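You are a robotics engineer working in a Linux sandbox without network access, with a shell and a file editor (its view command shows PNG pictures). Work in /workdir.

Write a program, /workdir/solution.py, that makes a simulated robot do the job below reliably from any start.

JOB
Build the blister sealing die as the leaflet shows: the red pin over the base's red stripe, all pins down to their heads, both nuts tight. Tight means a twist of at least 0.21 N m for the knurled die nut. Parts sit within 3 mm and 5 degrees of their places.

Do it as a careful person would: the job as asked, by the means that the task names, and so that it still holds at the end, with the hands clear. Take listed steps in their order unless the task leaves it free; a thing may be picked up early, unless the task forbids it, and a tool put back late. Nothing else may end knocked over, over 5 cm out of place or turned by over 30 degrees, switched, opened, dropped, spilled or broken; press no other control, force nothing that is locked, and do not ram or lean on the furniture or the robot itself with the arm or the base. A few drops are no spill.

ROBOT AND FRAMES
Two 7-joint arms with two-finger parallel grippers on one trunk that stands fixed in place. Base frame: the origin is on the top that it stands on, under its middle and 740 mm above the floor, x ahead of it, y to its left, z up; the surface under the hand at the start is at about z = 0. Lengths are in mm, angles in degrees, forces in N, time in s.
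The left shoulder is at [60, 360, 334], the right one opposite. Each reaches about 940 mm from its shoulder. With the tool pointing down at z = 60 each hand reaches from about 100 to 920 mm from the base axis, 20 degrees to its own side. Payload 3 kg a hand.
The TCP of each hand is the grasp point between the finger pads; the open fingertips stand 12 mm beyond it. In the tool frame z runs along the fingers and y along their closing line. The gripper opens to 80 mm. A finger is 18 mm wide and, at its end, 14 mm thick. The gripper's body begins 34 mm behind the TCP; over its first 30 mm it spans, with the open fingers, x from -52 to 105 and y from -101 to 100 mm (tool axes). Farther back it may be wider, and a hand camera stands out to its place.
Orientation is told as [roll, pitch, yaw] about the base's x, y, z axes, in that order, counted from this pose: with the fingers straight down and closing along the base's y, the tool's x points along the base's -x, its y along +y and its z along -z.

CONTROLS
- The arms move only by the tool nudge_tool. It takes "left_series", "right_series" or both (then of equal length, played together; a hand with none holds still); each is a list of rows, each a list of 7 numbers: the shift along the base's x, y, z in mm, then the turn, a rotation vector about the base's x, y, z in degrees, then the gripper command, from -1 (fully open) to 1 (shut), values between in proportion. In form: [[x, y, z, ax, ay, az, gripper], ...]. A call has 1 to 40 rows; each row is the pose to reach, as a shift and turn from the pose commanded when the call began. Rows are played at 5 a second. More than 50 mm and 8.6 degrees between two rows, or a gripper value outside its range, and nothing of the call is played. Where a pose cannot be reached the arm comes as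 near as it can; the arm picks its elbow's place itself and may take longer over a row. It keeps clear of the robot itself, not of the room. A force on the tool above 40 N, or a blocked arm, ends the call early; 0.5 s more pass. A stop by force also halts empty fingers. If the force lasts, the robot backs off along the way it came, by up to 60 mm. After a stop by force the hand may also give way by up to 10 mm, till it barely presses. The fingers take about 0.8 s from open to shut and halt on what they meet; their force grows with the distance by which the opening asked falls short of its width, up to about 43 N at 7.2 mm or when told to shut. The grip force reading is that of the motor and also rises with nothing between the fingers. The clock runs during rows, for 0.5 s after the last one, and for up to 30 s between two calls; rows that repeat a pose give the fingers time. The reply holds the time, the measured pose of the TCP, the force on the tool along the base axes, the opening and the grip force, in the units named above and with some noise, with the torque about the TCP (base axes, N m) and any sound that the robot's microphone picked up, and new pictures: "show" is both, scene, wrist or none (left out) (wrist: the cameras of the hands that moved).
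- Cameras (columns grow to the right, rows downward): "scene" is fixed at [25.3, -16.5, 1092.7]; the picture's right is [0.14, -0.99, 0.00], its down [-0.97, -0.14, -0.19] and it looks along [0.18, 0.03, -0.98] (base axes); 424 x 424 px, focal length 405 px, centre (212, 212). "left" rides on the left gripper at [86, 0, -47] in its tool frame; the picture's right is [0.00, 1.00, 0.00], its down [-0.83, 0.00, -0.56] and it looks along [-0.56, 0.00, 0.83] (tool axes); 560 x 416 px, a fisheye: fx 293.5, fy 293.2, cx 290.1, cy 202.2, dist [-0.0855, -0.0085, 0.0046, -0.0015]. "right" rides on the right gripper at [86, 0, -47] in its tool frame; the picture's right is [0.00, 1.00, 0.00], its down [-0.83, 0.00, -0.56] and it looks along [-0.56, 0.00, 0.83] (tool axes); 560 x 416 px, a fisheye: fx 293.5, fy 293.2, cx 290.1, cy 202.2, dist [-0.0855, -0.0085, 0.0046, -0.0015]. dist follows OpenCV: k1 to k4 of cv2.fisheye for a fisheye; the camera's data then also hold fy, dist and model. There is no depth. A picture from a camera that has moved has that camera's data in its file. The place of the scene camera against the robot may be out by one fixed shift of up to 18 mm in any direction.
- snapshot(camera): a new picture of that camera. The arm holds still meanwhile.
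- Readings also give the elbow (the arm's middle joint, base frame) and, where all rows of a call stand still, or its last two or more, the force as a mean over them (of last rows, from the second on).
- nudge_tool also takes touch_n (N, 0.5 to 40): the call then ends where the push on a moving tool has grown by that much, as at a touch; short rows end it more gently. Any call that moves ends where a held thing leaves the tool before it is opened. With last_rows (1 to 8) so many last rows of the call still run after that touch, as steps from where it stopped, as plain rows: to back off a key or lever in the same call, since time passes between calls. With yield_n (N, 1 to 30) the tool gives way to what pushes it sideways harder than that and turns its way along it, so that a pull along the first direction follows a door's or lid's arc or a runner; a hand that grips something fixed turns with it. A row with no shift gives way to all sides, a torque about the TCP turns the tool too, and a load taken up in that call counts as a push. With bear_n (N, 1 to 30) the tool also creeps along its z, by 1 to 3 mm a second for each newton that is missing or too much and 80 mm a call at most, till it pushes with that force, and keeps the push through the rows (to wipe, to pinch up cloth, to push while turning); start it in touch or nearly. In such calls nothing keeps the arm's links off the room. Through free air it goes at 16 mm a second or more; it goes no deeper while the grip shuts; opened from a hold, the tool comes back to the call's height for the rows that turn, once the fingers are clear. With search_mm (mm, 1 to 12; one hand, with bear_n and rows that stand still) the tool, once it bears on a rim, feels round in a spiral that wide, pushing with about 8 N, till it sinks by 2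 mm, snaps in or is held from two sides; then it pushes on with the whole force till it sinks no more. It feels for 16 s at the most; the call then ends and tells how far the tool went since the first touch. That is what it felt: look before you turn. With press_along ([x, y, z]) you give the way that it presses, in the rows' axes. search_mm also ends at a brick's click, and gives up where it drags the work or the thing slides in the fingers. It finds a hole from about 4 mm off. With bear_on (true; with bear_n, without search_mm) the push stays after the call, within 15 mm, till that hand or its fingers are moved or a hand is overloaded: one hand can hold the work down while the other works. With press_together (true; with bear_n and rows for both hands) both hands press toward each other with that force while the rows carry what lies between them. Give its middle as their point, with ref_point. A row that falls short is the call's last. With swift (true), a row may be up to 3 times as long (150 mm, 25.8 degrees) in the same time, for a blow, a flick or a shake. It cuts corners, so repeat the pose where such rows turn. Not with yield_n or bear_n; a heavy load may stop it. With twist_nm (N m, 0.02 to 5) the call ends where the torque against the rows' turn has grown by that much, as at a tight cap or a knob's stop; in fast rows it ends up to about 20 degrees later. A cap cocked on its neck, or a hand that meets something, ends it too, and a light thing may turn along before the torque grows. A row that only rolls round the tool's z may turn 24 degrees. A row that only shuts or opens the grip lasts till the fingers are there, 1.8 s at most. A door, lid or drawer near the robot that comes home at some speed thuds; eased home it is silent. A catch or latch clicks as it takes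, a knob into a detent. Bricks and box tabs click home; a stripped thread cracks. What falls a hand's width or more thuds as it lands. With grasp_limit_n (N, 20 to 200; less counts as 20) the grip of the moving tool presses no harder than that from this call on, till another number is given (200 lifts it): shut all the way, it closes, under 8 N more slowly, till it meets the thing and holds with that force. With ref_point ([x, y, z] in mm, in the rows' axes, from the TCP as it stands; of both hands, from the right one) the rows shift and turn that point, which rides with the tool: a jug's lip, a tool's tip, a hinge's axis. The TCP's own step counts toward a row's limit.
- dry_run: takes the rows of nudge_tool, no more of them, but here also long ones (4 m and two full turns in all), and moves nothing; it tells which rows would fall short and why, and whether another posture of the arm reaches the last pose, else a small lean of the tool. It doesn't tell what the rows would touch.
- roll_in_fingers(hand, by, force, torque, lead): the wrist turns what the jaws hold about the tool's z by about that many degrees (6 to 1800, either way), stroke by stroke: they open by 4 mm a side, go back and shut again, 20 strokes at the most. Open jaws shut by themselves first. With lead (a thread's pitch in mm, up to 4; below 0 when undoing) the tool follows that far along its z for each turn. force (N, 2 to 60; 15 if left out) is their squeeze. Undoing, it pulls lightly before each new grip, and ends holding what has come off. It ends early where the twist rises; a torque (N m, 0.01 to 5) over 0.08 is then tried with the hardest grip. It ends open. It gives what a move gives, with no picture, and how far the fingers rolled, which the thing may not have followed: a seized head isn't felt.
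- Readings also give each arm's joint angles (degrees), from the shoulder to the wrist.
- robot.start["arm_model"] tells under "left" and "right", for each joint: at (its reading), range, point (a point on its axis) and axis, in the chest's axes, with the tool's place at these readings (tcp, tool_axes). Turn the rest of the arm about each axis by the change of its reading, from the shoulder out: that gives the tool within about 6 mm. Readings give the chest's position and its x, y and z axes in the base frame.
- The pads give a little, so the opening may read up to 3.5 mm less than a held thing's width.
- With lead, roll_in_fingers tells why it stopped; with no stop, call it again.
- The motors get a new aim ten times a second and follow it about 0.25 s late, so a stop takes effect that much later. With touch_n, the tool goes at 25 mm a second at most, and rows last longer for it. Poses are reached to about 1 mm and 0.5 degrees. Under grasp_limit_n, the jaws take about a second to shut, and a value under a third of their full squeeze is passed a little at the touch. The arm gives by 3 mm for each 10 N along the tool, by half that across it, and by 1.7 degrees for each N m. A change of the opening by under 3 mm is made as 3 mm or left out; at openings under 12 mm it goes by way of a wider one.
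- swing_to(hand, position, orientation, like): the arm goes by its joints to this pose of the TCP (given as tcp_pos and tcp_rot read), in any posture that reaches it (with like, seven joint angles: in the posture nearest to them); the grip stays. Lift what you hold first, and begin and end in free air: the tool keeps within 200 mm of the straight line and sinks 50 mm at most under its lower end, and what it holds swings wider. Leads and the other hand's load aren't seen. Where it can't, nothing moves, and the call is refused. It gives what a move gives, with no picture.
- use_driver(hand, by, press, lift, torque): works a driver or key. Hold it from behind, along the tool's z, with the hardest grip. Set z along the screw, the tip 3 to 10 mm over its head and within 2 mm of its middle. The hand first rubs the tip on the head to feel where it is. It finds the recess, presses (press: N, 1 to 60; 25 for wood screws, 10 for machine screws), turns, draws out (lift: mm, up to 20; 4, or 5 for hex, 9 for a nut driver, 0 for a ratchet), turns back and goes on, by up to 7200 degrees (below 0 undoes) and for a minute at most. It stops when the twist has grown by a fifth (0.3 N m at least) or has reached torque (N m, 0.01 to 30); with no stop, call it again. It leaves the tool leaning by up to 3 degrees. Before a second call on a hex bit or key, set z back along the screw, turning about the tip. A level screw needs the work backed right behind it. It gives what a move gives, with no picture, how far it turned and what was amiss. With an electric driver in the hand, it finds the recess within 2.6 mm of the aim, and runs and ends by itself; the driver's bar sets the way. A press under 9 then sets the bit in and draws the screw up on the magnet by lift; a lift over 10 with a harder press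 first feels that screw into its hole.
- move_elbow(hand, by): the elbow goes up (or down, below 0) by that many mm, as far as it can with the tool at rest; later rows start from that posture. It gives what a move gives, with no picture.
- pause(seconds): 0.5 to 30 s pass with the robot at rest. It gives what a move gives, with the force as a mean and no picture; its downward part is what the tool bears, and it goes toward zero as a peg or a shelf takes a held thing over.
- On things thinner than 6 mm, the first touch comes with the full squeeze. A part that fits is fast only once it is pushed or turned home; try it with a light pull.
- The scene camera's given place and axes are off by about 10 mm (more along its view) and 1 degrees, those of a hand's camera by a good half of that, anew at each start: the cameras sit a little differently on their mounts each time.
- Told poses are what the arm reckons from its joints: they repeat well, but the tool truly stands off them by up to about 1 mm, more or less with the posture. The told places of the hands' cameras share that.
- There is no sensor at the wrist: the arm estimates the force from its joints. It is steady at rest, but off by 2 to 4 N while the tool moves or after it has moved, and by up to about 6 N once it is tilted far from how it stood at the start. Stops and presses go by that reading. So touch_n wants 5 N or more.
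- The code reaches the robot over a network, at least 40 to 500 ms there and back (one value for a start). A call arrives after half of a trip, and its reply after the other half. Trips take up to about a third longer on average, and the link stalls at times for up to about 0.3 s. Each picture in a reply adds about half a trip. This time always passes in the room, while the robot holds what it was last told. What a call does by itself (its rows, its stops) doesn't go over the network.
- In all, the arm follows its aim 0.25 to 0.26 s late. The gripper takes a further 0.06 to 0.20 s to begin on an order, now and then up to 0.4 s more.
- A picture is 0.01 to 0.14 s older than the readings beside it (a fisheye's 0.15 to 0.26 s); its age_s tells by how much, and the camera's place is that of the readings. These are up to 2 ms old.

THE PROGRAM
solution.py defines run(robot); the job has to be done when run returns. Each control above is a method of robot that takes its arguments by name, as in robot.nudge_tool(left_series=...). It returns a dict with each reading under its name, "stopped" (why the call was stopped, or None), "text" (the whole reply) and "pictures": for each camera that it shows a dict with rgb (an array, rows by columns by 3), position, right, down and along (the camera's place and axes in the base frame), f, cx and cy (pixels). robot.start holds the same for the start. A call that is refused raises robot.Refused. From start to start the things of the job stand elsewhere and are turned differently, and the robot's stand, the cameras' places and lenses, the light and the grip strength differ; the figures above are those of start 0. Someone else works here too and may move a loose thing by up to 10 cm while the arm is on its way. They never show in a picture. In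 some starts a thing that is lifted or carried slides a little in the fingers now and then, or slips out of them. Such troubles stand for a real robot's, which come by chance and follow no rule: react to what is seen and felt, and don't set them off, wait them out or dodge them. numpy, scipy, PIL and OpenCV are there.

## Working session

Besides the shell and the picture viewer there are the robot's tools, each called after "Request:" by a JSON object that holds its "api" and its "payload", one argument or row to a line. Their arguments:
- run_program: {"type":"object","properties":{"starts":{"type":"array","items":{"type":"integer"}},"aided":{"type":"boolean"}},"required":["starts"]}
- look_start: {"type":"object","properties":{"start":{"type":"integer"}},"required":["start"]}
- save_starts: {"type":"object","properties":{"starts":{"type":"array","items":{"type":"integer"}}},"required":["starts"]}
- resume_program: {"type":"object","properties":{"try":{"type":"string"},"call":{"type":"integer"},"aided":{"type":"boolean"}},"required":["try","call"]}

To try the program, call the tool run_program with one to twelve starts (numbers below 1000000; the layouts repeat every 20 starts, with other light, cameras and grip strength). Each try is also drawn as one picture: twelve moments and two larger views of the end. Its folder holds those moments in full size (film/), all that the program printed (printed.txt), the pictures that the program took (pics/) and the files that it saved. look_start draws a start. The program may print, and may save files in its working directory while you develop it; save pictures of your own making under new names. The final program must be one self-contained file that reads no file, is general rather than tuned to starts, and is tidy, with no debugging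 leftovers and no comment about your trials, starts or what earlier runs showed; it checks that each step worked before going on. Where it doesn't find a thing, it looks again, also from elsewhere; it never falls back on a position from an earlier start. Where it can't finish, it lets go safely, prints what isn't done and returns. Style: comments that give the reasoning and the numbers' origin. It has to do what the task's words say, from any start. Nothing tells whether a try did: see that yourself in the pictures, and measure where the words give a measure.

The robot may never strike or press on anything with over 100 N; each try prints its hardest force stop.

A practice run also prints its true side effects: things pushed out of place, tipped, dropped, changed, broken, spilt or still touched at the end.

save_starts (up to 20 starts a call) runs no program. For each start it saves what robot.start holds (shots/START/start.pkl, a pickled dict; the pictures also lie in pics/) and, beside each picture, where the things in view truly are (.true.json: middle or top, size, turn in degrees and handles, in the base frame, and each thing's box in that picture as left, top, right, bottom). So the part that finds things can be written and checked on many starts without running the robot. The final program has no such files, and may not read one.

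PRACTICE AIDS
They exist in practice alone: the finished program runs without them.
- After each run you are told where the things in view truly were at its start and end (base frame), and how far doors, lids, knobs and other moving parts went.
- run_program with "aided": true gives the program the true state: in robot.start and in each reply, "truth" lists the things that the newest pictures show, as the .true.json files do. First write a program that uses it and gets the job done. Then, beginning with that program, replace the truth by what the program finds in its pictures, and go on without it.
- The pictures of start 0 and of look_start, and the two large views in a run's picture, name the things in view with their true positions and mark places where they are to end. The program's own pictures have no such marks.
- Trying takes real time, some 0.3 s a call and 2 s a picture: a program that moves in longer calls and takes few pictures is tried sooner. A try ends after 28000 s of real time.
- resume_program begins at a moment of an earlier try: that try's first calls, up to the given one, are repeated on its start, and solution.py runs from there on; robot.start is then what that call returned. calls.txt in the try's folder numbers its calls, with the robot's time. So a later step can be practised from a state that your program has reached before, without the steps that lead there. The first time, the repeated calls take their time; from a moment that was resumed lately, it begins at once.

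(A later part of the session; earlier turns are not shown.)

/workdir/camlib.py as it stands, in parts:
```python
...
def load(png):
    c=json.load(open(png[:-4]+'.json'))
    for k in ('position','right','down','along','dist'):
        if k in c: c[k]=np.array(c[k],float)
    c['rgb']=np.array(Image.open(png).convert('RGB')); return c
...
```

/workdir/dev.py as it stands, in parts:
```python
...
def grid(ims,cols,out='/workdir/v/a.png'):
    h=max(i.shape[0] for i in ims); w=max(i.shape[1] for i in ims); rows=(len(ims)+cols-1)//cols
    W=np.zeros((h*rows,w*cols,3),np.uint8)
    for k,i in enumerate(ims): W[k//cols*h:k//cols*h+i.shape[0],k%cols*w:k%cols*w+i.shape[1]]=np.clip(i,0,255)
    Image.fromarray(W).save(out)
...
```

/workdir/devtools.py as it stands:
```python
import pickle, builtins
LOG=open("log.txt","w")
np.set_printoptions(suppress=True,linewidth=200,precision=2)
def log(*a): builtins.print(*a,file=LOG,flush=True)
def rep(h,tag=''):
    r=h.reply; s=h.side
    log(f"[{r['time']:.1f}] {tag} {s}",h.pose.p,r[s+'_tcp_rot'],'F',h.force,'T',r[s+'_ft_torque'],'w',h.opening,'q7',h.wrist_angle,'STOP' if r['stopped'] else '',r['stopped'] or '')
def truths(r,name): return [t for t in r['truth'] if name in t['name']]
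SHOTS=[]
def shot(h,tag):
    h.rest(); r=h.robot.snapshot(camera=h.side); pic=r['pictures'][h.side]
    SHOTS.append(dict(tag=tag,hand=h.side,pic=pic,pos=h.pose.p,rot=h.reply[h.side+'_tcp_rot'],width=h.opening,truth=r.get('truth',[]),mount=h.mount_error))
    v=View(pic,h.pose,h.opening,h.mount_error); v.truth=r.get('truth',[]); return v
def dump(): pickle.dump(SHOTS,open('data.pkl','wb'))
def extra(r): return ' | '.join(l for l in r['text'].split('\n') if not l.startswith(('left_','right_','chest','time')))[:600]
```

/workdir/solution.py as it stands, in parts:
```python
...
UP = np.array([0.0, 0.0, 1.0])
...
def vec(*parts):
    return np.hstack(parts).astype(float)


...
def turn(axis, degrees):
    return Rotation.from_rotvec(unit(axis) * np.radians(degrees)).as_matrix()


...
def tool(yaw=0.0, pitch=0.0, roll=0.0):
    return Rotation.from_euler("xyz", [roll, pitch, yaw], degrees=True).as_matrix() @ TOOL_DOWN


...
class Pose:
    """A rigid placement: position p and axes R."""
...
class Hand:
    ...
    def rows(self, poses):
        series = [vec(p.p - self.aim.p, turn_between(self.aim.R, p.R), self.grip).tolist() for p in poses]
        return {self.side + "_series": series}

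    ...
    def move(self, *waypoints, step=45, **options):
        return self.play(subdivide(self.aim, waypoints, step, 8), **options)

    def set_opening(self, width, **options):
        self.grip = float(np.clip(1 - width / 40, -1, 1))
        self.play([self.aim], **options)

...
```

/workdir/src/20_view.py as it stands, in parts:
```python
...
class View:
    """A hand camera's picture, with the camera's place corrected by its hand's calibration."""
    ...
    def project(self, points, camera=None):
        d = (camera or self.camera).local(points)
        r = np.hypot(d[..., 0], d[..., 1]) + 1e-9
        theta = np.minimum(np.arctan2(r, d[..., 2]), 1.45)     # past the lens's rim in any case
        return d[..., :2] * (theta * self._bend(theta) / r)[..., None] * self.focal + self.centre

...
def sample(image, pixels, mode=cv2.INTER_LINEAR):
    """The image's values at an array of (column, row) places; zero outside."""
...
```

```bash
cd /workdir && cut -c1-420 runs/009_start0/log.txt
```

```text
left [ 3.87  2.12  1.94 -0.16 -0.1   0.53] [299.2   20.5   12.67] 0.972338642078793
right [-0.2  -0.44 -3.16 -0.78 -0.03 -0.21] [299.86  20.61  11.7 ] 0.960735171261487
[66.6] down right [ 434.3 -210.3   30.7] [-0.2, 0.0, 79.9] F [ 0.5  2.5 -0.3] T [-0.19, 0.05, 0.25] w 39.9 q7 -56.1  
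[67.8] shut right [ 434.2 -210.4   30.5] [-0.2, 0.0, 79.9] F [ 0.2  2.1 -0.1] T [-0.15, 0.03, 0.24] w 20.5 q7 -56.1  
[71.5] lift right [ 433.9 -210.5  150.4] [-0.2, 0.0, 79.9] F [ 0.1  1.2 -1.6] T [-0.18, 0.04, 0.09] w 20.5 q7 -58.2  
[76.3] above right [300.4 138.6  95.8] [0.0, 0.0, 30.0] F [ 1.1  1.4 -0.9] T [-0.12, 0.29, 0.28] w 20.5 q7 43.7  
[79.3] enter right [300.1 138.2  83.7] [0.0, 0.1, 30.0] F [ 1.5  1.2 -1.1] T [-0.08, 0.2, 0.29] w 20.5 q7 44.3  
[82.8] seat right [299.9 138.3  38.2] [0.0, 0.1, 30.0] F [-0.5  0.1  0.5] T [-0.08, -0.14, 0.2] w 20.5 q7 46.5 STOP stopped in row 13 (right hand): the force on the tool changed by as much as was asked; the commanded pose now lies on the row's line, as far along as the tool got
   truth [([300.0, 139.0, 26.0], -150.0, 0), ([424.0, -259.0, 18.0], -101.0, 0)]
[93.0] down right [ 424.2 -258.6   30.2] [0.2, -0.2, 79.9] F [1.3 1.  0.4] T [-0.16, 0.24, 0.27] w 39.5 q7 -65.8  
[94.2] shut right [ 424.2 -258.6   30.2] [0.2, -0.2, 79.9] F [1.3 1.  0.6] T [-0.15, 0.27, 0.26] w 20.5 q7 -65.8  
[97.7] lift right [ 423.8 -258.7  150.4] [0.2, -0.2, 79.9] F [ 0.7  0.5 -1.5] T [0.0, 0.14, 0.06] w 20.5 q7 -65.0  
[102.1] above right [302.3 -97.2  95.4] [0.2, -0.1, 30.2] F [0.7 1.1 0.7] T [-0.13, 0.2, 0.28] w 20.5 q7 17.2  
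[104.9] enter right [301.8 -97.8  90.3] [0.1, 0.0, 30.1] F [-0.5  1.6  1.5] T [-0.04, 0.15, 0.27] w 20.5 q7 19.2 STOP stopped in row 5 (right hand): the force on the tool changed by as much as was asked; the commanded pose now lies on the row's line, as far along as the tool got
[117.8] search right [300.  -97.9  38.3] [-0.2, -0.4, 30.0] F [ 1.   1.8 -0.4] T [-0.25, 0.11, 0.17] w 20.5 q7 38.1 STOP stopped in row 3 (right hand): it sank and bears again, or is held from two sides; the commanded pose is now the measured one
right joints allow a turn about the tool's z of: [150.0, -280.0] | the right tool went since the first touch: [-1.2, -0.3, -0.1] | stopped in row 3 (right hand): it sank and bears again, or is held from two sides; the commanded pose is now the measured one
[118.8] seat right [299.9 -97.8  38.2] [-0.2, -0.4, 30.0] F [1.4 1.7 0.8] T [-0.27, 0.18, 0.12] w 20.5 q7 38.1 STOP stopped in row 1 (right hand): the force on the tool changed by as much as was asked; the commanded pose now lies on the row's line, as far along as the tool got
   truth [([300.0, 139.0, 26.0], -150.0, 0), ([299.0, -98.0, 26.0], -150.0, 0)]
[129.5] down right [317.5 354.6  25.8] [0.3, 0.1, 89.9] F [ 1.3  0.8 -0.3] T [-0.13, 0.26, 0.33] w 51.7 q7 -7.0  
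[130.7] shut right [317.5 354.5  25.8] [0.3, 0.0, 89.9] F [0.9 0.6 0.1] T [0.07, 0.1, 0.35] w 36.9 q7 -7.1  
[134.2] lift right [317.3 354.5 149.3] [0.1, 0.2, 89.9] F [ 0.5  1.2 -4.6] T [-0.15, -0.1, 0.15] w 36.9 q7 -7.8  
[138.6] above right [336.8  20.2  80. ] [0.0, 0.1, 89.9] F [ 0.8  1.3 -3.4] T [-0.25, -0.17, 0.2] w 36.9 q7 -16.6  
[141.5] enter right [337.5  20.2  70.1] [0.1, 0.1, 89.9] F [-0.3  1.9 -3.6] T [-0.31, -0.22, 0.28] w 36.9 q7 -15.2  
[143.7] seat right [337.6  20.3  50. ] [0.3, 0.0, 89.9] F [1.1 0.7 2.3] T [-0.39, 0.01, 0.19] w 36.9 q7 -12.8  
   truth [([300.0, 20.0, 45.0], -90.0, 0)]
[163.8] down left [ 317.5 -314.7   26.1] [0.0, -10.2, -90.0] F [-0.1 -0.3 -0.6] T [0.01, -0.16, 0.18] w 52.1 q7 -7.6  
[165.5] shut left [ 317.5 -314.6   26.2] [0.0, -10.3, -90.0] F [-0.4 -0.1 -0.5] T [0.01, -0.21, 0.15] w 36.5 q7 -7.6  
[169.1] lift left [ 317.8 -314.7  149.6] [0.1, -10.2, -90.0] F [ 0.9  0.  -2.7] T [-0.01, -0.1, 0.1] w 36.5 q7 -9.7  
[173.8] above left [336.5  20.4  81.1] [0.1, -10.2, -90.0] F [ 1.  -0.4 -1.6] T [0.05, -0.14, 0.14] w 36.5 q7 -39.2  
[176.6] enter left [336.8  21.   71.6] [0.1, -10.2, -90.1] F [ 1.2  0.  -1.1] T [-0.01, -0.08, 0.12] w 36.5 q7 -38.0  
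[178.4] seat left [337.4  21.2  62.2] [0.1, -10.2, -90.0] F [-0.1  1.3  1.2] T [-0.23, -0.12, -0.02] w 36.5 q7 -37.1 STOP stopped in row 5 (left hand): the force on the tool changed by as much as was asked; the commanded pose now lies on the row's line, as far along as the tool got
   truth [([300.0, 20.0, 53.0], -90.0, 0)]
[188.8] down left [425.4  48.3  29.5] [-0.2, -0.1, -60.0] F [ 1.2 -0.2  0.3] T [-0.01, -0.05, 0.17] w 35.3 q7 6.8  
[190.1] shut left [425.4  48.3  29.4] [-0.2, -0.1, -60.0] F [ 1.5 -0.4  0.3] T [-0.01, -0.03, 0.17] w 11.4 q7 6.8  
[193.5] lift left [425.1  48.6 149.8] [-0.3, -0.1, -60.0] F [ 0.8  0.1 -0.6] T [0.03, -0.15, 0.09] w 11.4 q7 -11.2  
[196.9] above left [342.3  59.7  89.9] [-0.2, -0.1, -60.1] F [ 0.9  0.2 -0.1] T [-0.01, 0.05, 0.22] w 11.4 q7 2.9  
[200.0] enter left [342.5  60.3  78.7] [-0.2, -0.1, -60.0] F [ 1.2  0.  -1.1] T [-0.06, -0.06, 0.17] w 11.4 q7 6.2  
[202.0] seat left [343.   60.3  67.1] [-0.3, -0.1, -60.0] F [1.2 0.8 5.1] T [0.01, -0.03, 0.14] w 11.4 q7 9.1  
   truth [([343.0, 61.0, 55.0], -117.0, 0), ([394.0, -66.0, 18.0], -75.0, 0), ([130.0, 59.0, 18.0], 78.0, 0), ([373.0, 69.0, 18.0], 126.0, 0)]
[211.6] down left [394.4 -67.1  31.2] [-0.4, -0.1, -60.0] F [3.8 0.6 4. ] T [-0.03, 0.1, 0.35] w 35.0 q7 19.3  
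[212.8] shut left [393.  -66.   29.9] [-0.4, -0.1, -60.0] F [1.2 0.3 1.6] T [0.06, -0.03, 0.29] w 11.4 q7 19.5  
[216.2] lift left [392.9 -66.5 150.4] [-0.4, -0.1, -60.0] F [1.7 0.9 0.1] T [-0.05, 0.08, 0.12] w 11.4 q7 8.9  
[219.5] above left [342.6 -20.5  88.8] [-0.4, -0.1, -60.0] F [ 1.1 -0.2  0.1] T [0.0, -0.07, 0.09] w 11.4 q7 15.5  
[222.6] enter left [343.4 -20.   79. ] [-0.4, -0.1, -60.0] F [ 1.2  0.6 -0.2] T [-0.1, -0.08, 0.05] w 11.4 q7 16.9  
[224.6] seat left [343.6 -20.1  67.1] [-0.4, -0.1, -60.0] F [0.7 1.8 3.5] T [-0.05, 0.01, 0.2] w 11.4 q7 19.3  
   truth [([343.0, 60.0, 55.0], -114.0, 0), ([343.0, -20.0, 55.0], -58.0, 0), ([130.0, 59.0, 18.0], 78.0, 0), ([373.0, 69.0, 18.0], 126.0, 0)]
[235.2] down left [129.   58.7  29.9] [-0.1, 0.1, -60.1] F [ 0.2 -0.5  0.9] T [0.11, -0.16, 0.17] w 35.3 q7 67.3  
[236.4] shut left [129.   58.7  30.1] [-0.2, 0.1, -60.1] F [ 0.4 -0.5  1. ] T [0.11, -0.13, 0.17] w 11.0 q7 67.2  
[240.9] lift left [129.1  58.7 150.3] [-0.3, 0.1, -60.1] F [ 0.7 -0.8  1.1] T [0.04, -0.08, -0.03] w 11.4 q7 6.3  
[244.3] above left [256.6  19.9  89.8] [-0.3, 0.0, -60.2] F [-0.1 -0.4  0.6] T [0.06, -0.18, 0.15] w 11.4 q7 2.2  
[247.4] enter left [256.6  20.2  78.7] [-0.3, 0.0, -60.1] F [-0.2 -0.1  0.1] T [0.02, -0.14, 0.29] w 11.4 q7 3.7  
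[249.4] seat left [256.   19.9  67.4] [-0.1, 0.0, -60.1] F [0.4 1.4 5.1] T [0.01, -0.2, 0.19] w 11.4 q7 5.7  
   truth [([344.0, 61.0, 55.0], -114.0, 0), ([344.0, -19.0, 55.0], -58.0, 0), ([256.0, 20.0, 55.0], 81.0, 0), ([373.0, 69.0, 18.0], 126.0, 0)]
[257.2] down left [376.9  68.8  79.6] [-1.0, -0.2, -60.2] F [ 2.3 -0.1  2.7] T [0.0, 0.04, 0.07] w 35.3 q7 -17.1 STOP stopped in row 2 (left hand): the force on the tool changed by as much as was asked; the commanded pose now lies on the row's line, as far along as the tool got
[258.4] shut left [375.6  68.6  79.9] [-0.9, -0.2, -60.2] F [ 1.2 -0.4 -0.2] T [0.08, -0.05, 0.07] w 0.0 q7 -16.8  
[262.1] lift left [371.9  69.5 150.4] [0.3, -0.2, -60.2] F [-0.1  1.2 -0.8] T [-0.08, -0.21, 0.01] w 0.0 q7 -17.0  
[265.9] above left [301.3 -50.7  90.1] [0.3, 0.0, -60.0] F [ 0.3  0.9 -0.4] T [-0.18, -0.18, 0.08] w 0.0 q7 6.7  
[269.0] enter left [300.7 -50.4  79.1] [0.3, 0.0, -60.0] F [-0.4 -0.1  0.8] T [0.06, -0.19, 0.21] w 0.0 q7 7.6  
[271.0] seat left [301.5 -50.3  67.3] [0.3, 0.0, -60.0] F [2.  2.2 3.3] T [-0.13, 0.03, 0.24] w 0.0 q7 8.4  
   truth [([343.0, 60.0, 55.0], -115.0, 0), ([343.0, -20.0, 55.0], -43.0, 0), ([255.0, 20.0, 55.0], 74.0, 0), ([373.0, 69.0, 18.0], 126.0, 0)]
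[286.9] down right [ 414.8 -308.5   24.3] [0.1, 0.1, 80.0] F [1.2 0.8 0.4] T [-0.11, -0.1, 0.16] w 47.9 q7 -64.7 STOP stopped in row 9 (right hand): the force on the tool changed by as much as was asked; the commanded pose now lies on the row's line, as far along as the tool got
[288.1] shut right [ 414.2 -308.7   24. ] [0.1, 0.1, 80.0] F [ 0.2  0.5 -0.6] T [-0.04, -0.09, 0.17] w 28.5 q7 -64.7  
[291.6] lift right [ 413.9 -307.9  149.9] [0.1, 0.1, 80.0] F [ 0.2  0.7 -0.4] T [-0.07, -0.1, 0.13] w 28.5 q7 -74.4  
[296.8] above right [299.1 138.6  84.4] [0.3, -0.2, 30.3] F [-0.3  0.5 -0.7] T [-0.05, -0.06, 0.18] w 28.5 q7 52.5  
[299.2] enter right [299.7 137.5  83.3] [0.3, -0.1, 30.3] F [ 0.2 -4.7  0.7] T [0.05, 0.04, 0.18] w 28.5 q7 52.4 STOP stopped in row 3 (right hand): the force on the tool changed by as much as was asked; the commanded pose now lies on the row's line, as far along as the tool got
[364.4] roll right [300.  137.5  80.6] [0.3, -0.6, -70.4] F [-0.6  0.5 -0.2] T [-0.09, 0.03, 0.19] w 44.8 q7 119.2  
fingers rolled: 1000.0 | strokes: 7
   truth [([300.0, 138.0, 67.0], -70.0, 0), ([405.0, -362.0, 12.0], -101.0, 0)]
[429.3] roll right [300.4 137.2  77.7] [-0.3, -0.4, -71.2] F [ 1.4  1.3 -0.3] T [0.0, 0.19, 0.1] w 44.8 q7 118.9  
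fingers rolled: 900.0 | strokes: 6
   truth [([300.0, 138.0, 64.0], 109.0, 0), ([405.0, -362.0, 12.0], -101.0, 0)]
[476.5] roll right [300.  137.5  77.2] [0.2, 0.2, 91.3] F [ 1.3  0.2 -1. ] T [0.05, 0.09, 0.29] w 44.5 q7 -19.7 STOP the twist at the wrist rose to the torque asked for
fingers rolled: 234.0 | strokes: 5 | stopped: the twist at the wrist rose to the torque asked for
   truth [([300.0, 138.0, 63.0], -144.0, 0), ([405.0, -362.0, 12.0], -101.0, 0)]
[552.1] roll right [300.4 137.8  77.1] [-0.2, -0.1, -176.7] F [-0.2  0.1  0.3] T [0.08, -0.08, 0.14] w 44.5 q7 -95.2  
fingers rolled: 509.0 | strokes: 9
   truth [([300.0, 138.0, 63.0], -146.0, 0), ([405.0, -362.0, 12.0], -101.0, 0)]
   truth [([300.0, 138.0, 63.0], -146.0, 0), ([405.0, -362.0, 12.0], -101.0, 0)]
[564.5] down right [ 405.7 -362.1   24.3] [0.0, -0.2, 80.1] F [1.7 1.2 1.4] T [-0.06, 0.12, 0.13] w 48.3 q7 -60.6 STOP stopped in row 9 (right hand): the force on the tool changed by as much as was asked; the commanded pose now lies on the row's line, as far along as the tool got
[565.7] shut right [ 405.7 -362.1   24.3] [0.0, -0.2, 80.1] F [1.7 1.2 0. ] T [-0.06, 0.14, 0.16] w 28.5 q7 -60.6  
[569.2] lift right [ 404.3 -362.   149.8] [0.2, 0.3, 80.1] F [ 0.4 -0.3 -1.1] T [0.06, 0.01, 0.05] w 28.5 q7 -90.4  
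[574.0] above right [300.2 -97.9  84. ] [0.2, -0.3, 30.2] F [ 1.1  1.2 -0.4] T [-0.17, 0.13, 0.22] w 28.5 q7 -6.6  
[576.3] enter right [300.1 -98.1  83. ] [0.1, -0.3, 30.3] F [ 0.3  0.4 -0.1] T [-0.14, 0.1, 0.22] w 28.5 q7 -7.2 STOP stopped in row 3 (right hand): the force on the tool changed by as much as was asked; the commanded pose now lies on the row's line, as far along as the tool got
[582.1] search right [303.1 -96.5  73. ] [0.1, 0.4, 29.3] F [1.3 1.3 0.7] T [-0.07, 0.08, 0.18] w 28.9 q7 -11.5 STOP stopped in row 3 (right hand): it sank and bears again, or is held from two sides; the commanded pose is now the measured one
right joints allow a turn about the tool's z of: [150.0, -220.0] | the right tool went since the first touch: [2.9, 1.6, -9.7] | stopped in row 3 (right hand): it sank and bears again, or is held from two sides; the commanded pose is now the measured one
[647.4] roll right [300.1 -97.7  69.6] [0.2, 0.7, -101.9] F [ 0.3  0.9 -0.4] T [0.02, -0.09, 0.14] w 44.8 q7 96.9  
fingers rolled: 1030.0 | strokes: 7
   truth [([300.0, 138.0, 63.0], -146.0, 0), ([300.0, -98.0, 67.0], -102.0, 0)]
[713.9] roll right [299.7 -98.7  67.6] [0.3, 0.6, -101.8] F [ 0.   0.9 -0.8] T [0.02, 0.01, 0.11] w 44.8 q7 96.2  
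fingers rolled: 900.0 | strokes: 6
   truth [([300.0, 138.0, 63.0], -146.0, 0), ([300.0, -98.0, 64.0], 78.0, 0)]
[766.5] roll right [299.6 -98.4  68.3] [0.0, -1.3, 60.9] F [ 1.   0.7 -0.8] T [-0.04, 0.07, 0.18] w 45.2 q7 -58.8 STOP the twist at the wrist rose to the torque asked for
fingers rolled: 435.0 | strokes: 5 | stopped: the twist at the wrist rose to the torque asked for
   truth [([300.0, 138.0, 63.0], -146.0, 0), ([300.0, -98.0, 63.0], -145.0, 0)]
[821.0] roll right [299.4 -98.1  68.2] [-0.5, 0.8, -179.9] F [ 1.4  0.2 -1.5] T [-0.04, 0.17, 0.14] w 44.8 q7 -162.9 STOP the twist at the wrist rose to the torque asked for
fingers rolled: 420.0 | strokes: 7 | stopped: the twist at the wrist rose to the torque asked for
   truth [([300.0, 138.0, 63.0], -146.0, 0), ([300.0, -98.0, 63.0], -148.0, 0)]
   truth [([300.0, 138.0, 63.0], -146.0, 0), ([300.0, -98.0, 63.0], -148.0, 0)]
```

View /workdir/runs/009_start0/film.png

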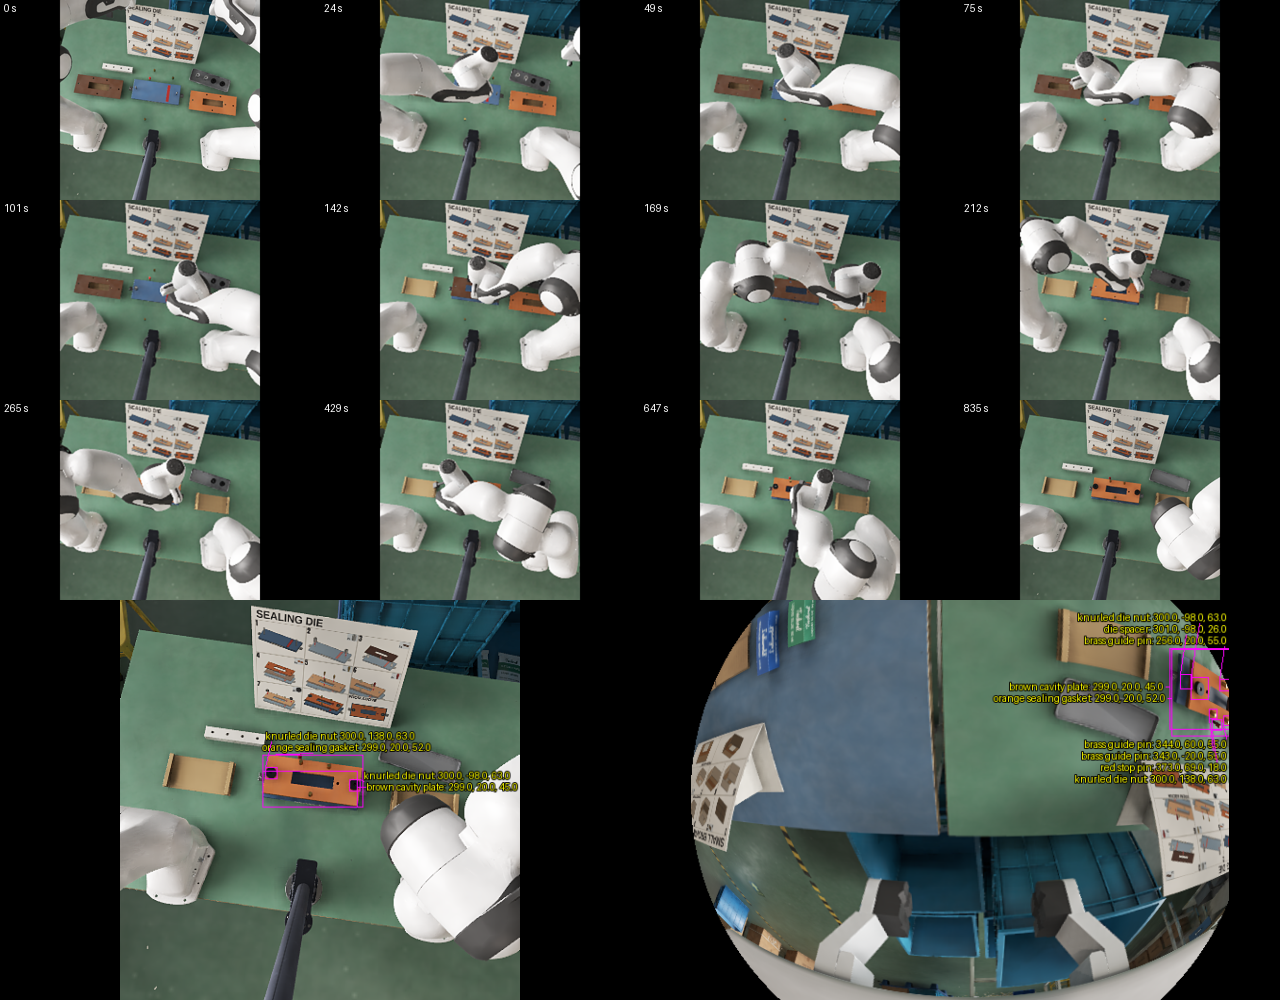

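```bash
cd /workdir && tail -30 runs/009_start0/calls.txt | cut -c1-200
cat > t5.py <<'E'
from dev import *
L=pickle.load(open('runs/009_start0/data.pkl','rb'))
print([(i,e['tag']) for i,e in enumerate(L)][14:])
ims=[]
for n in ('spacer','cavity','gasket','pin','nut'):
    for t in ('hover','shut','held','above'):
        e=[e for e in L if e['tag']==n+' '+t][0]; ims.append(e['pic']['rgb'][60:,50:510])
grid(ims,4)
E
python3 t5.py
```

```text
268 566.9 s snapshot
269 568.0 s nudge_tool
270 569.2 s nudge_tool
271 570.3 s pause
272 570.4 s snapshot
273 572.5 s nudge_tool
274 574.0 s nudge_tool
275 575.0 s pause
276 575.1 s snapshot
277 576.3 s nudge_tool
278 582.1 s nudge_tool
279 647.4 s roll_in_fingers
280 648.5 s pause
281 648.6 s snapshot
282 713.9 s roll_in_fingers
283 715.0 s pause
284 715.0 s snapshot
285 766.5 s roll_in_fingers
286 767.6 s pause
287 767.7 s snapshot
288 821.0 s roll_in_fingers
289 822.0 s pause
290 822.1 s snapshot
291 823.5 s nudge_tool
292 825.1 s nudge_tool
293 826.2 s pause
294 826.3 s snapshot
295 827.4 s nudge_tool
296 832.2 s nudge_tool
297 835.2 s nudge_tool
[(14, 'spacer hover'), (15, 'spacer shut'), (16, 'spacer held'), (17, 'spacer above'), (18, 'spacer after'), (19, 'spacer hover'), (20, 'spacer shut'), (21, 'spacer held'), (22, 'spacer above'), (23, 'spacer after'), (24, 'cavity hover'), (25, 'cavity shut'), (26, 'cavity held'), (27, 'cavity above'), (28, 'cavity seat'), (29, 'cavity after'), (30, 'gasket hover'), (31, 'gasket shut'), (32, 'gasket held'), (33, 'gasket above'), (34, 'gasket seat'), (35, 'gasket after'), (36, 'pin hover'), (37, 'pin shut'), (38, 'pin held'), (39, 'pin above'), (40, 'pin after'), (41, 'pin hover'), (42, 'pin shut'), (43, 'pin held'), (44, 'pin above'), (45, 'pin after'), (46, 'pin hover'), (47, 'pin shut'),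 (48, 'pin held'), (49, 'pin above'), (50, 'pin after'), (51, 'pin hover'), (52, 'pin shut'), (53, 'pin held'), (54, 'pin above'), (55, 'pin after'), (56, 'nut hover'), (57, 'nut shut'), (58, 'nut held'), (59, 'nut above'), (60, 'nut after'), (61, 'nut after'), (62, 'nut after'), (63, 'nut after'), (64, 'nut after'), (65, 'nut hover'), (66, 'nut shut'), (67, 'nut held'), (68, 'nut above'), (69, 'nut after'), (70, 'nut after'), (71, 'nut after'), (72, 'nut after'), (73, 'nut after')]
```

View /workdir/v/a.png

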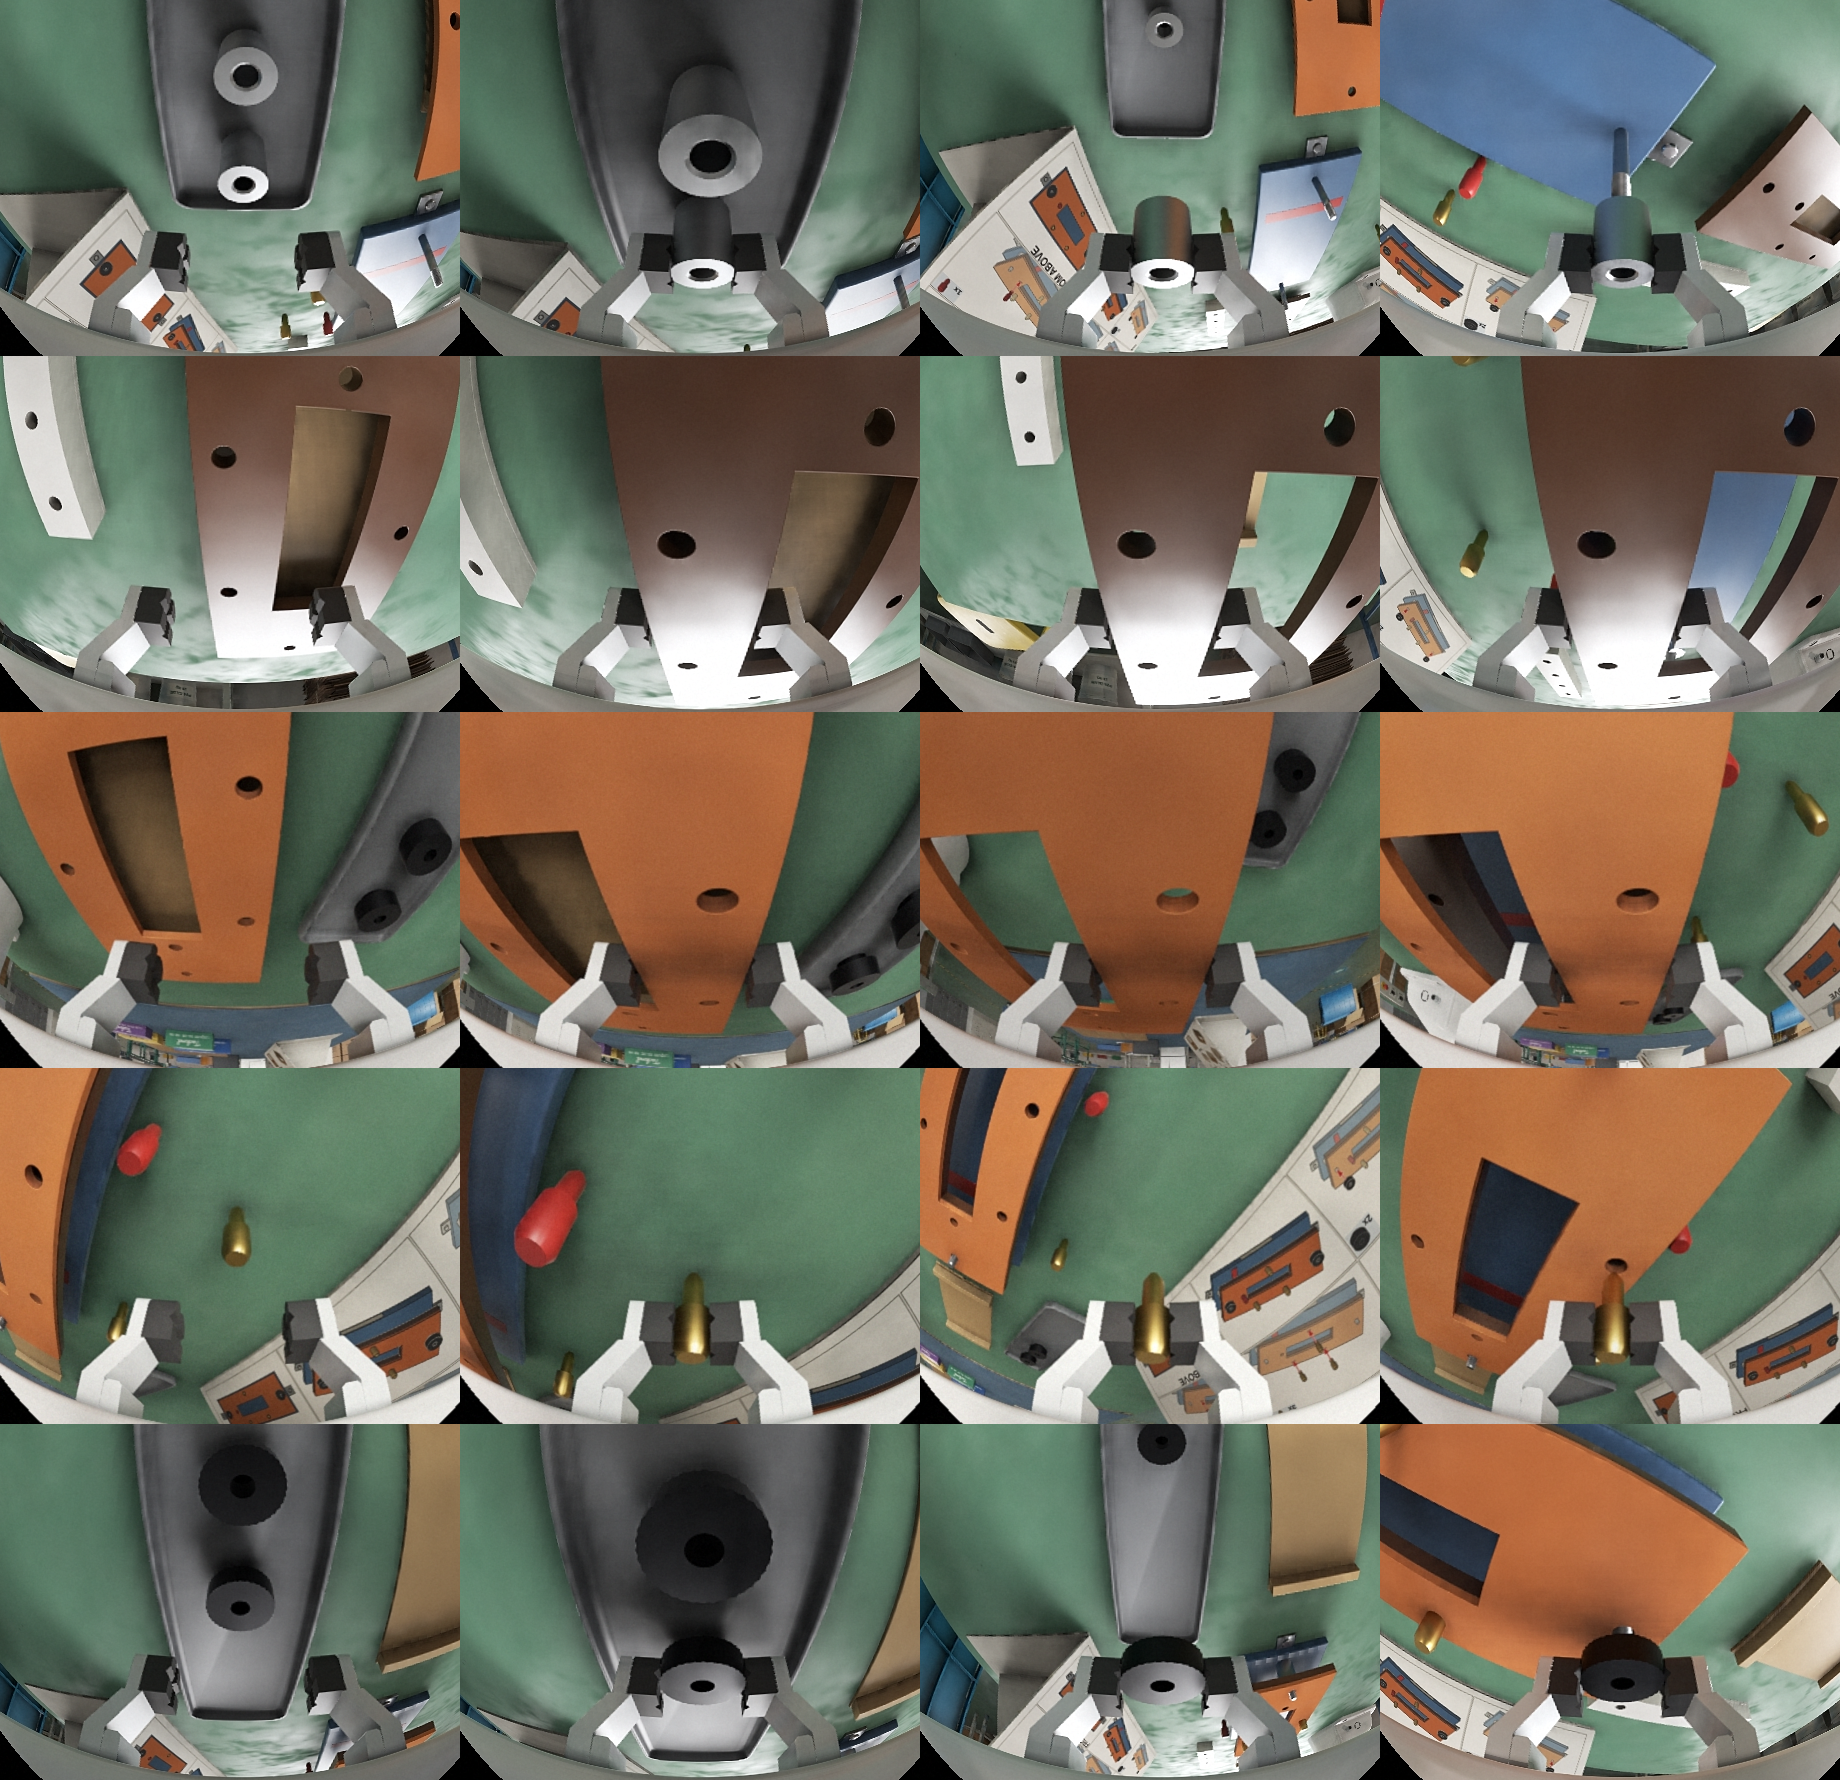

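```bash
cd /workdir && cat > exp.py <<'E'
import time
def run(robot):
    try: main(robot)
    finally: dump()
def main(robot):
    L,R=Hand(robot,'left'),Hand(robot,'right')
    for h in (L,R): h.move(Pose(vec(h.aim.p[:2],400),h.aim.R))
    R.move(Pose([350,-250,260],tool(0)))
    # left camera looks along -y, level with the right hand's palm
    Rl=turn([1,0,0],-56)@tool(-90)
    Rl=turn([1,0,0],-56)@tool(-90); cam=Rl@[86,0,-47]; log(Rl@[-.56,0,.83])
    L.move(Pose([350,200,400],tool(-90))); L.move(Pose(vec(350,20,310)-cam,Rl)); rep(L)
    for yaw,g in ((0,80),(45,80),(90,80),(90,30),(135,30),(180,30)):
        R.move(Pose([350,-250,260],tool(yaw))); R.set_opening(g); rep(R); shot(L,'grip'); SHOTS[-1]['other']=(R.pose.p,R.pose.R,R.opening)
    L.move(Pose([370,300,400],tool(-90))); L.move(Pose([370,560,420],tool(0)))
    R.move(Pose([350,-200,200],tool(90)),Pose([350,-100,200],tool(0)))
    def dry(tag,poses):
        t=time.time()
        try: r=robot.dry_run(**R.rows(poses)); log(tag,round(time.time()-t,2),{k:v for k,v in r.items() if k!='pictures'})
        except robot.Refused as e: log(tag,'REFUSED',e)
    p=R.aim.p
    dry('ok',[Pose(p,tool(y)) for y in (60,120)])
    dry('wrap',[Pose(p,tool(y)) for y in (60,120,170,200,230)])
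    dry('wrap2',[Pose(p,tool(y)) for y in (60,120,170,200,230,280,330)])
    dry('neg',[Pose(p,tool(y)) for y in (-60,-120,-170)])
    dry('far',[Pose([300,300,50],tool(0)),Pose([300,500,50],tool(0))])
    dry('near',[Pose([260,-360,50],tool(0))])
    dry('pole',[Pose([106,0,150],tool(0)),Pose([106,0,30],tool(0))])
    dry('pole2',[Pose([40,0,150],tool(0))])
    dry('col',[Pose([150,240,150],tool(0)),Pose([150,240,30],tool(0))])
    dry('col2',[Pose([150,240,150],tool(70)),Pose([150,240,30],tool(70))])
    for az in (0,45,90,135,180,-135,-90,-45):
        # wrist leaning 50 degrees toward az, camera side down
        Rt=turn(UP,az+180)@tool(0,-50)
        r=robot.dry_run(**R.rows([Pose([300,0,200],turn(UP,((az+180+90)%360-90)/2)@tool(0,-25)),Pose([300,0,75],Rt)])); log(az,Rt[:,2],r['text'][:200])
E
cat src/*.py devtools.py exp.py > solution.py
```

```text
(no output)
```

Request:
{"api": "run_program", "payload": {
  "starts": [0]
}}

```text
start 0: the program ran to its end; ended at 44 s after 50 calls; force stops 0; side effects: none; picture: runs/010_start0/film.png
truly, at the start (base frame, mm): brown cavity plate middle [280.0, 355.0, 21.0], turned -90.0 degrees; orange sealing gasket middle [280.0, -315.0, 19.0], turned -90.0 degrees; brass guide pin middle [426.0, 49.0, 18.0], turned -117.0 degrees; brass guide pin middle [394.0, -66.0, 18.0], turned -75.0 degrees; red stop pin middle [373.0, 69.0, 18.0], turned 126.0 degrees; die spacer middle [434.0, -210.0, 18.0], turned -101.0 degrees; die spacer middle [424.0, -259.0, 18.0], turned -101.0 degrees; knurled die nut middle [415.0, -308.0, 12.0], turned -101.0 degrees; knurled die nut middle [405.0, -362.0, 12.0], turned -101.0 degrees; leaflet middle [609.0, 20.0, 133.0], turned -91.0 degrees; die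 parts tray middle [419.0, -289.0, 6.0], turned -101.0 degrees
truly, at the end (base frame, mm): brown cavity plate middle [280.0, 355.0, 21.0], turned -90.0 degrees; orange sealing gasket middle [280.0, -315.0, 19.0], turned -90.0 degrees; brass guide pin middle [426.0, 49.0, 18.0], turned -117.0 degrees; brass guide pin middle [394.0, -66.0, 18.0], turned -75.0 degrees; brass guide pin middle [130.0, 59.0, 18.0], turned 78.0 degrees; red stop pin middle [373.0, 69.0, 18.0], turned 126.0 degrees; die spacer middle [434.0, -210.0, 18.0], turned -101.0 degrees; die spacer middle [424.0, -259.0, 18.0], turned -101.0 degrees; knurled die nut middle [415.0, -308.0, 12.0], turned -101.0 degrees; knurled die nut middle [405.0, -362.0, 12.0], turned -101.0 degrees; die parts tray middle [419.0, -289.0, 6.0], turned -101.0 degrees; leaflet middle [609.0, 20.0, 133.0], turned -91.0 degrees
```

```bash
cd /workdir; cut -c1-700 runs/010_start0/log.txt; cat > t5.py <<'E'
from dev import *
L=pickle.load(open('runs/010_start0/data.pkl','rb'))
ims=[]
for e in L:
    v=View(e['pic'],Pose(e['pos'],tool(e['rot'][2],e['rot'][1],e['rot'][0])),80,np.array([3.87,2.12,1.94,-0.16,-0.1,0.53]))
    x,z=np.meshgrid(np.arange(170,-170,-0.6),np.arange(300,-30,-0.6))
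    P=np.dstack([350+x,np.full_like(x,-250),260+z])
    im=sample(v.image,v.project(P)).astype(np.uint8).copy()
    for t in range(-150,151,50): cv2.line(im,(int((170-t)/.6),0),(int((170-t)/.6),600),(255,0,0),1)
    for t in range(0,301,50): cv2.line(im,(0,int((300-t)/.6)),(600,int((300-t)/.6)),(255,0,0),1)
    ims.append(im)
grid(ims,3)
E
python3 t5.py
```

```text
[ 0. -1.  0.]
[9.3]  left [349.8 -66.7 354.3] [-0.1, -55.9, -89.7] F [ 0.4  0.5 -0.8] T [-0.1, -0.1, 0.06] w 80.2 q7 -106.9  
[10.9]  right [ 350.4 -250.1  260. ] [0.0, 0.0, 0.0] F [ 0.8  1.2 -0.1] T [-0.05, 0.04, 0.23] w 80.2 q7 15.1  
[14.8]  right [ 350.4 -250.1  260.1] [0.1, 0.0, 45.1] F [ 0.9  1.1 -0.2] T [-0.17, 0.11, 0.32] w 80.2 q7 -24.2  
[18.7]  right [ 350.4 -250.1  259.7] [0.2, -0.1, 90.0] F [ 1.6  1.2 -1.5] T [-0.15, 0.21, 0.14] w 80.2 q7 -63.3  
[21.9]  right [ 350.4 -250.2  260.3] [0.2, -0.1, 90.0] F [ 1.5  1.  -2. ] T [-0.11, 0.16, 0.17] w 30.4 q7 -63.3  
[25.8]  right [ 350.  -250.   259.8] [-0.1, 0.0, 135.1] F [0.7 1.6 0.7] T [-0.25, 0.1, 0.2] w 30.4 q7 -102.3  
[29.7]  right [ 350.3 -250.   259.9] [-0.2, 0.0, -179.8] F [-0.2  1.1 -0.3] T [-0.18, 0.04, 0.16] w 30.4 q7 -141.5  
ok 0.32 {'stopped': None, 'text': 'every row is in reach', 'every row is in reach': ''}
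wrap 1.74 {'stopped': None, 'text': "right hand would fall short: row 4, 5 (row 4: the arm would meet the robot's body; short by 0.0 mm and 36.0 degrees; another posture of the arm reaches the last pose)", 'right hand would fall short': "row 4, 5 (row 4: the arm would meet the robot's body; short by 0.0 mm and 36.0 degrees; another posture of the arm reaches the last pose)"}
wrap2 1.5 {'stopped': None, 'text': "right hand would fall short: row 4, 5 (row 4: the arm would meet the robot's body; short by 0.0 mm and 36.0 degrees; another posture of the arm reaches the last pose)", 'right hand would fall short': "row 4, 5 (row 4: the arm would meet the robot's body; short by 0.0 mm and 36.0 degrees; another posture of the arm reaches the last pose)"}
neg 0.55 {'stopped': None, 'text': "right hand would fall short: row 3 (row 3: the arm would meet the robot's body; short by 0.0 mm and 46.0 degrees; another posture of the arm reaches the last pose)", 'right hand would fall short': "row 3 (row 3: the arm would meet the robot's body; short by 0.0 mm and 46.0 degrees; another posture of the arm reaches the last pose)"}
far 0.47 {'stopped': None, 'text': 'right hand would fall short: row 2 (row 2: the arm is stretched; short by 94.0 mm and 0.0 degrees; no clear posture reaches the last pose from here)', 'right hand would fall short': 'row 2 (row 2: the arm is stretched; short by 94.0 mm and 0.0 degrees; no clear posture reaches the last pose from here)'}
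near 0.32 {'stopped': None, 'text': 'right hand would fall short: row 1 (row 1: joint 4 at its end (1 is at the shoulder); short by 124.0 mm and 0.0 degrees; no clear posture reaches the last pose from here; it does with the tool turned by [-11.0, 11.0, 0.0] degrees about the base axes)', 'right hand would fall short': 'row 1 (row 1: joint 4 at its end (1 is at the shoulder); short by 124.0 mm and 0.0 degrees; no clear posture reaches the last pose from here; it does with the tool turned by [-11.0, 11.0, 0.0] degrees about the base axes)'}
pole 0.41 {'stopped': None, 'text': "right hand would fall short: row 2 (row 2: the arm would meet the robot's body; short by 103.0 mm and 0.0 degrees; no clear posture reaches the last pose from here; it does with the tool turned by [0.0, 15.0, 0.0] degrees about the base axes)", 'right hand would fall short': "row 2 (row 2: the arm would meet the robot's body; short by 103.0 mm and 0.0 degrees; no clear posture reaches the last pose from here; it does with the tool turned by [0.0, 15.0, 0.0] degrees about the base axes)"}
pole2 0.38 {'stopped': None, 'text': "right hand would fall short: row 1 (row 1: the arm would meet the robot's body; short by 63.0 mm and 0.0 degrees; no clear posture reaches the last pose from here)", 'right hand would fall short': "row 1 (row 1: the arm would meet the robot's body; short by 63.0 mm and 0.0 degrees; no clear posture reaches the last pose from here)"}
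col 0.45 {'stopped': None, 'text': 'right hand would fall short: row 1, 2 (row 1: the arm would meet the other arm; short by 36.0 mm and 0.0 degrees; no clear posture reaches the last pose from here; it does with the tool turned by [21.0, 21.0, 0.0] degrees about the base axes)', 'right hand would fall short': 'row 1, 2 (row 1: the arm would meet the other arm; short by 36.0 mm and 0.0 degrees; no clear posture reaches the last pose from here; it does with the tool turned by [21.0, 21.0, 0.0] degrees about the base axes)'}
col2 0.43 {'stopped': None, 'text': 'right hand would fall short: row 1, 2 (row 1: the arm would meet the other arm; short by 36.0 mm and 6.0 degrees; no clear posture reaches the last pose from here)', 'right hand would fall short': 'row 1, 2 (row 1: the arm would meet the other arm; short by 36.0 mm and 6.0 degrees; no clear posture reaches the last pose from here)'}
0 [-0.77  0.   -0.64] every row is in reach
45 [-0.54 -0.54 -0.64] right hand would fall short: row 2 (row 2: the arm would meet the robot's body; short by 24.0 mm and 49.0 degrees; another posture of the arm reaches the last pose)
90 [-0.   -0.77 -0.64] right hand would fall short: row 2 (row 2: the arm would meet the robot's body; short by 53.0 mm and 22.0 degrees; another posture of the arm reaches the last pose)
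135 [ 0.54 -0.54 -0.64] right hand would fall short: row 2 (row 2: the arm would meet the robot's body; short by 21.0 mm and 6.0 degrees; another posture of the arm reaches the last pose)
180 [ 0.77 -0.   -0.64] right hand would fall short: row 2 (row 2: the arm would meet the robot's body; short by 13.0 mm and 3.0 degrees; no clear posture reaches the last pose from here; it does with the tool turned by [-10
-135 [ 0.54  0.54 -0.64] every row is in reach
-90 [ 0.    0.77 -0.64] every row is in reach
-45 [-0.54  0.54 -0.64] every row is in reach
```

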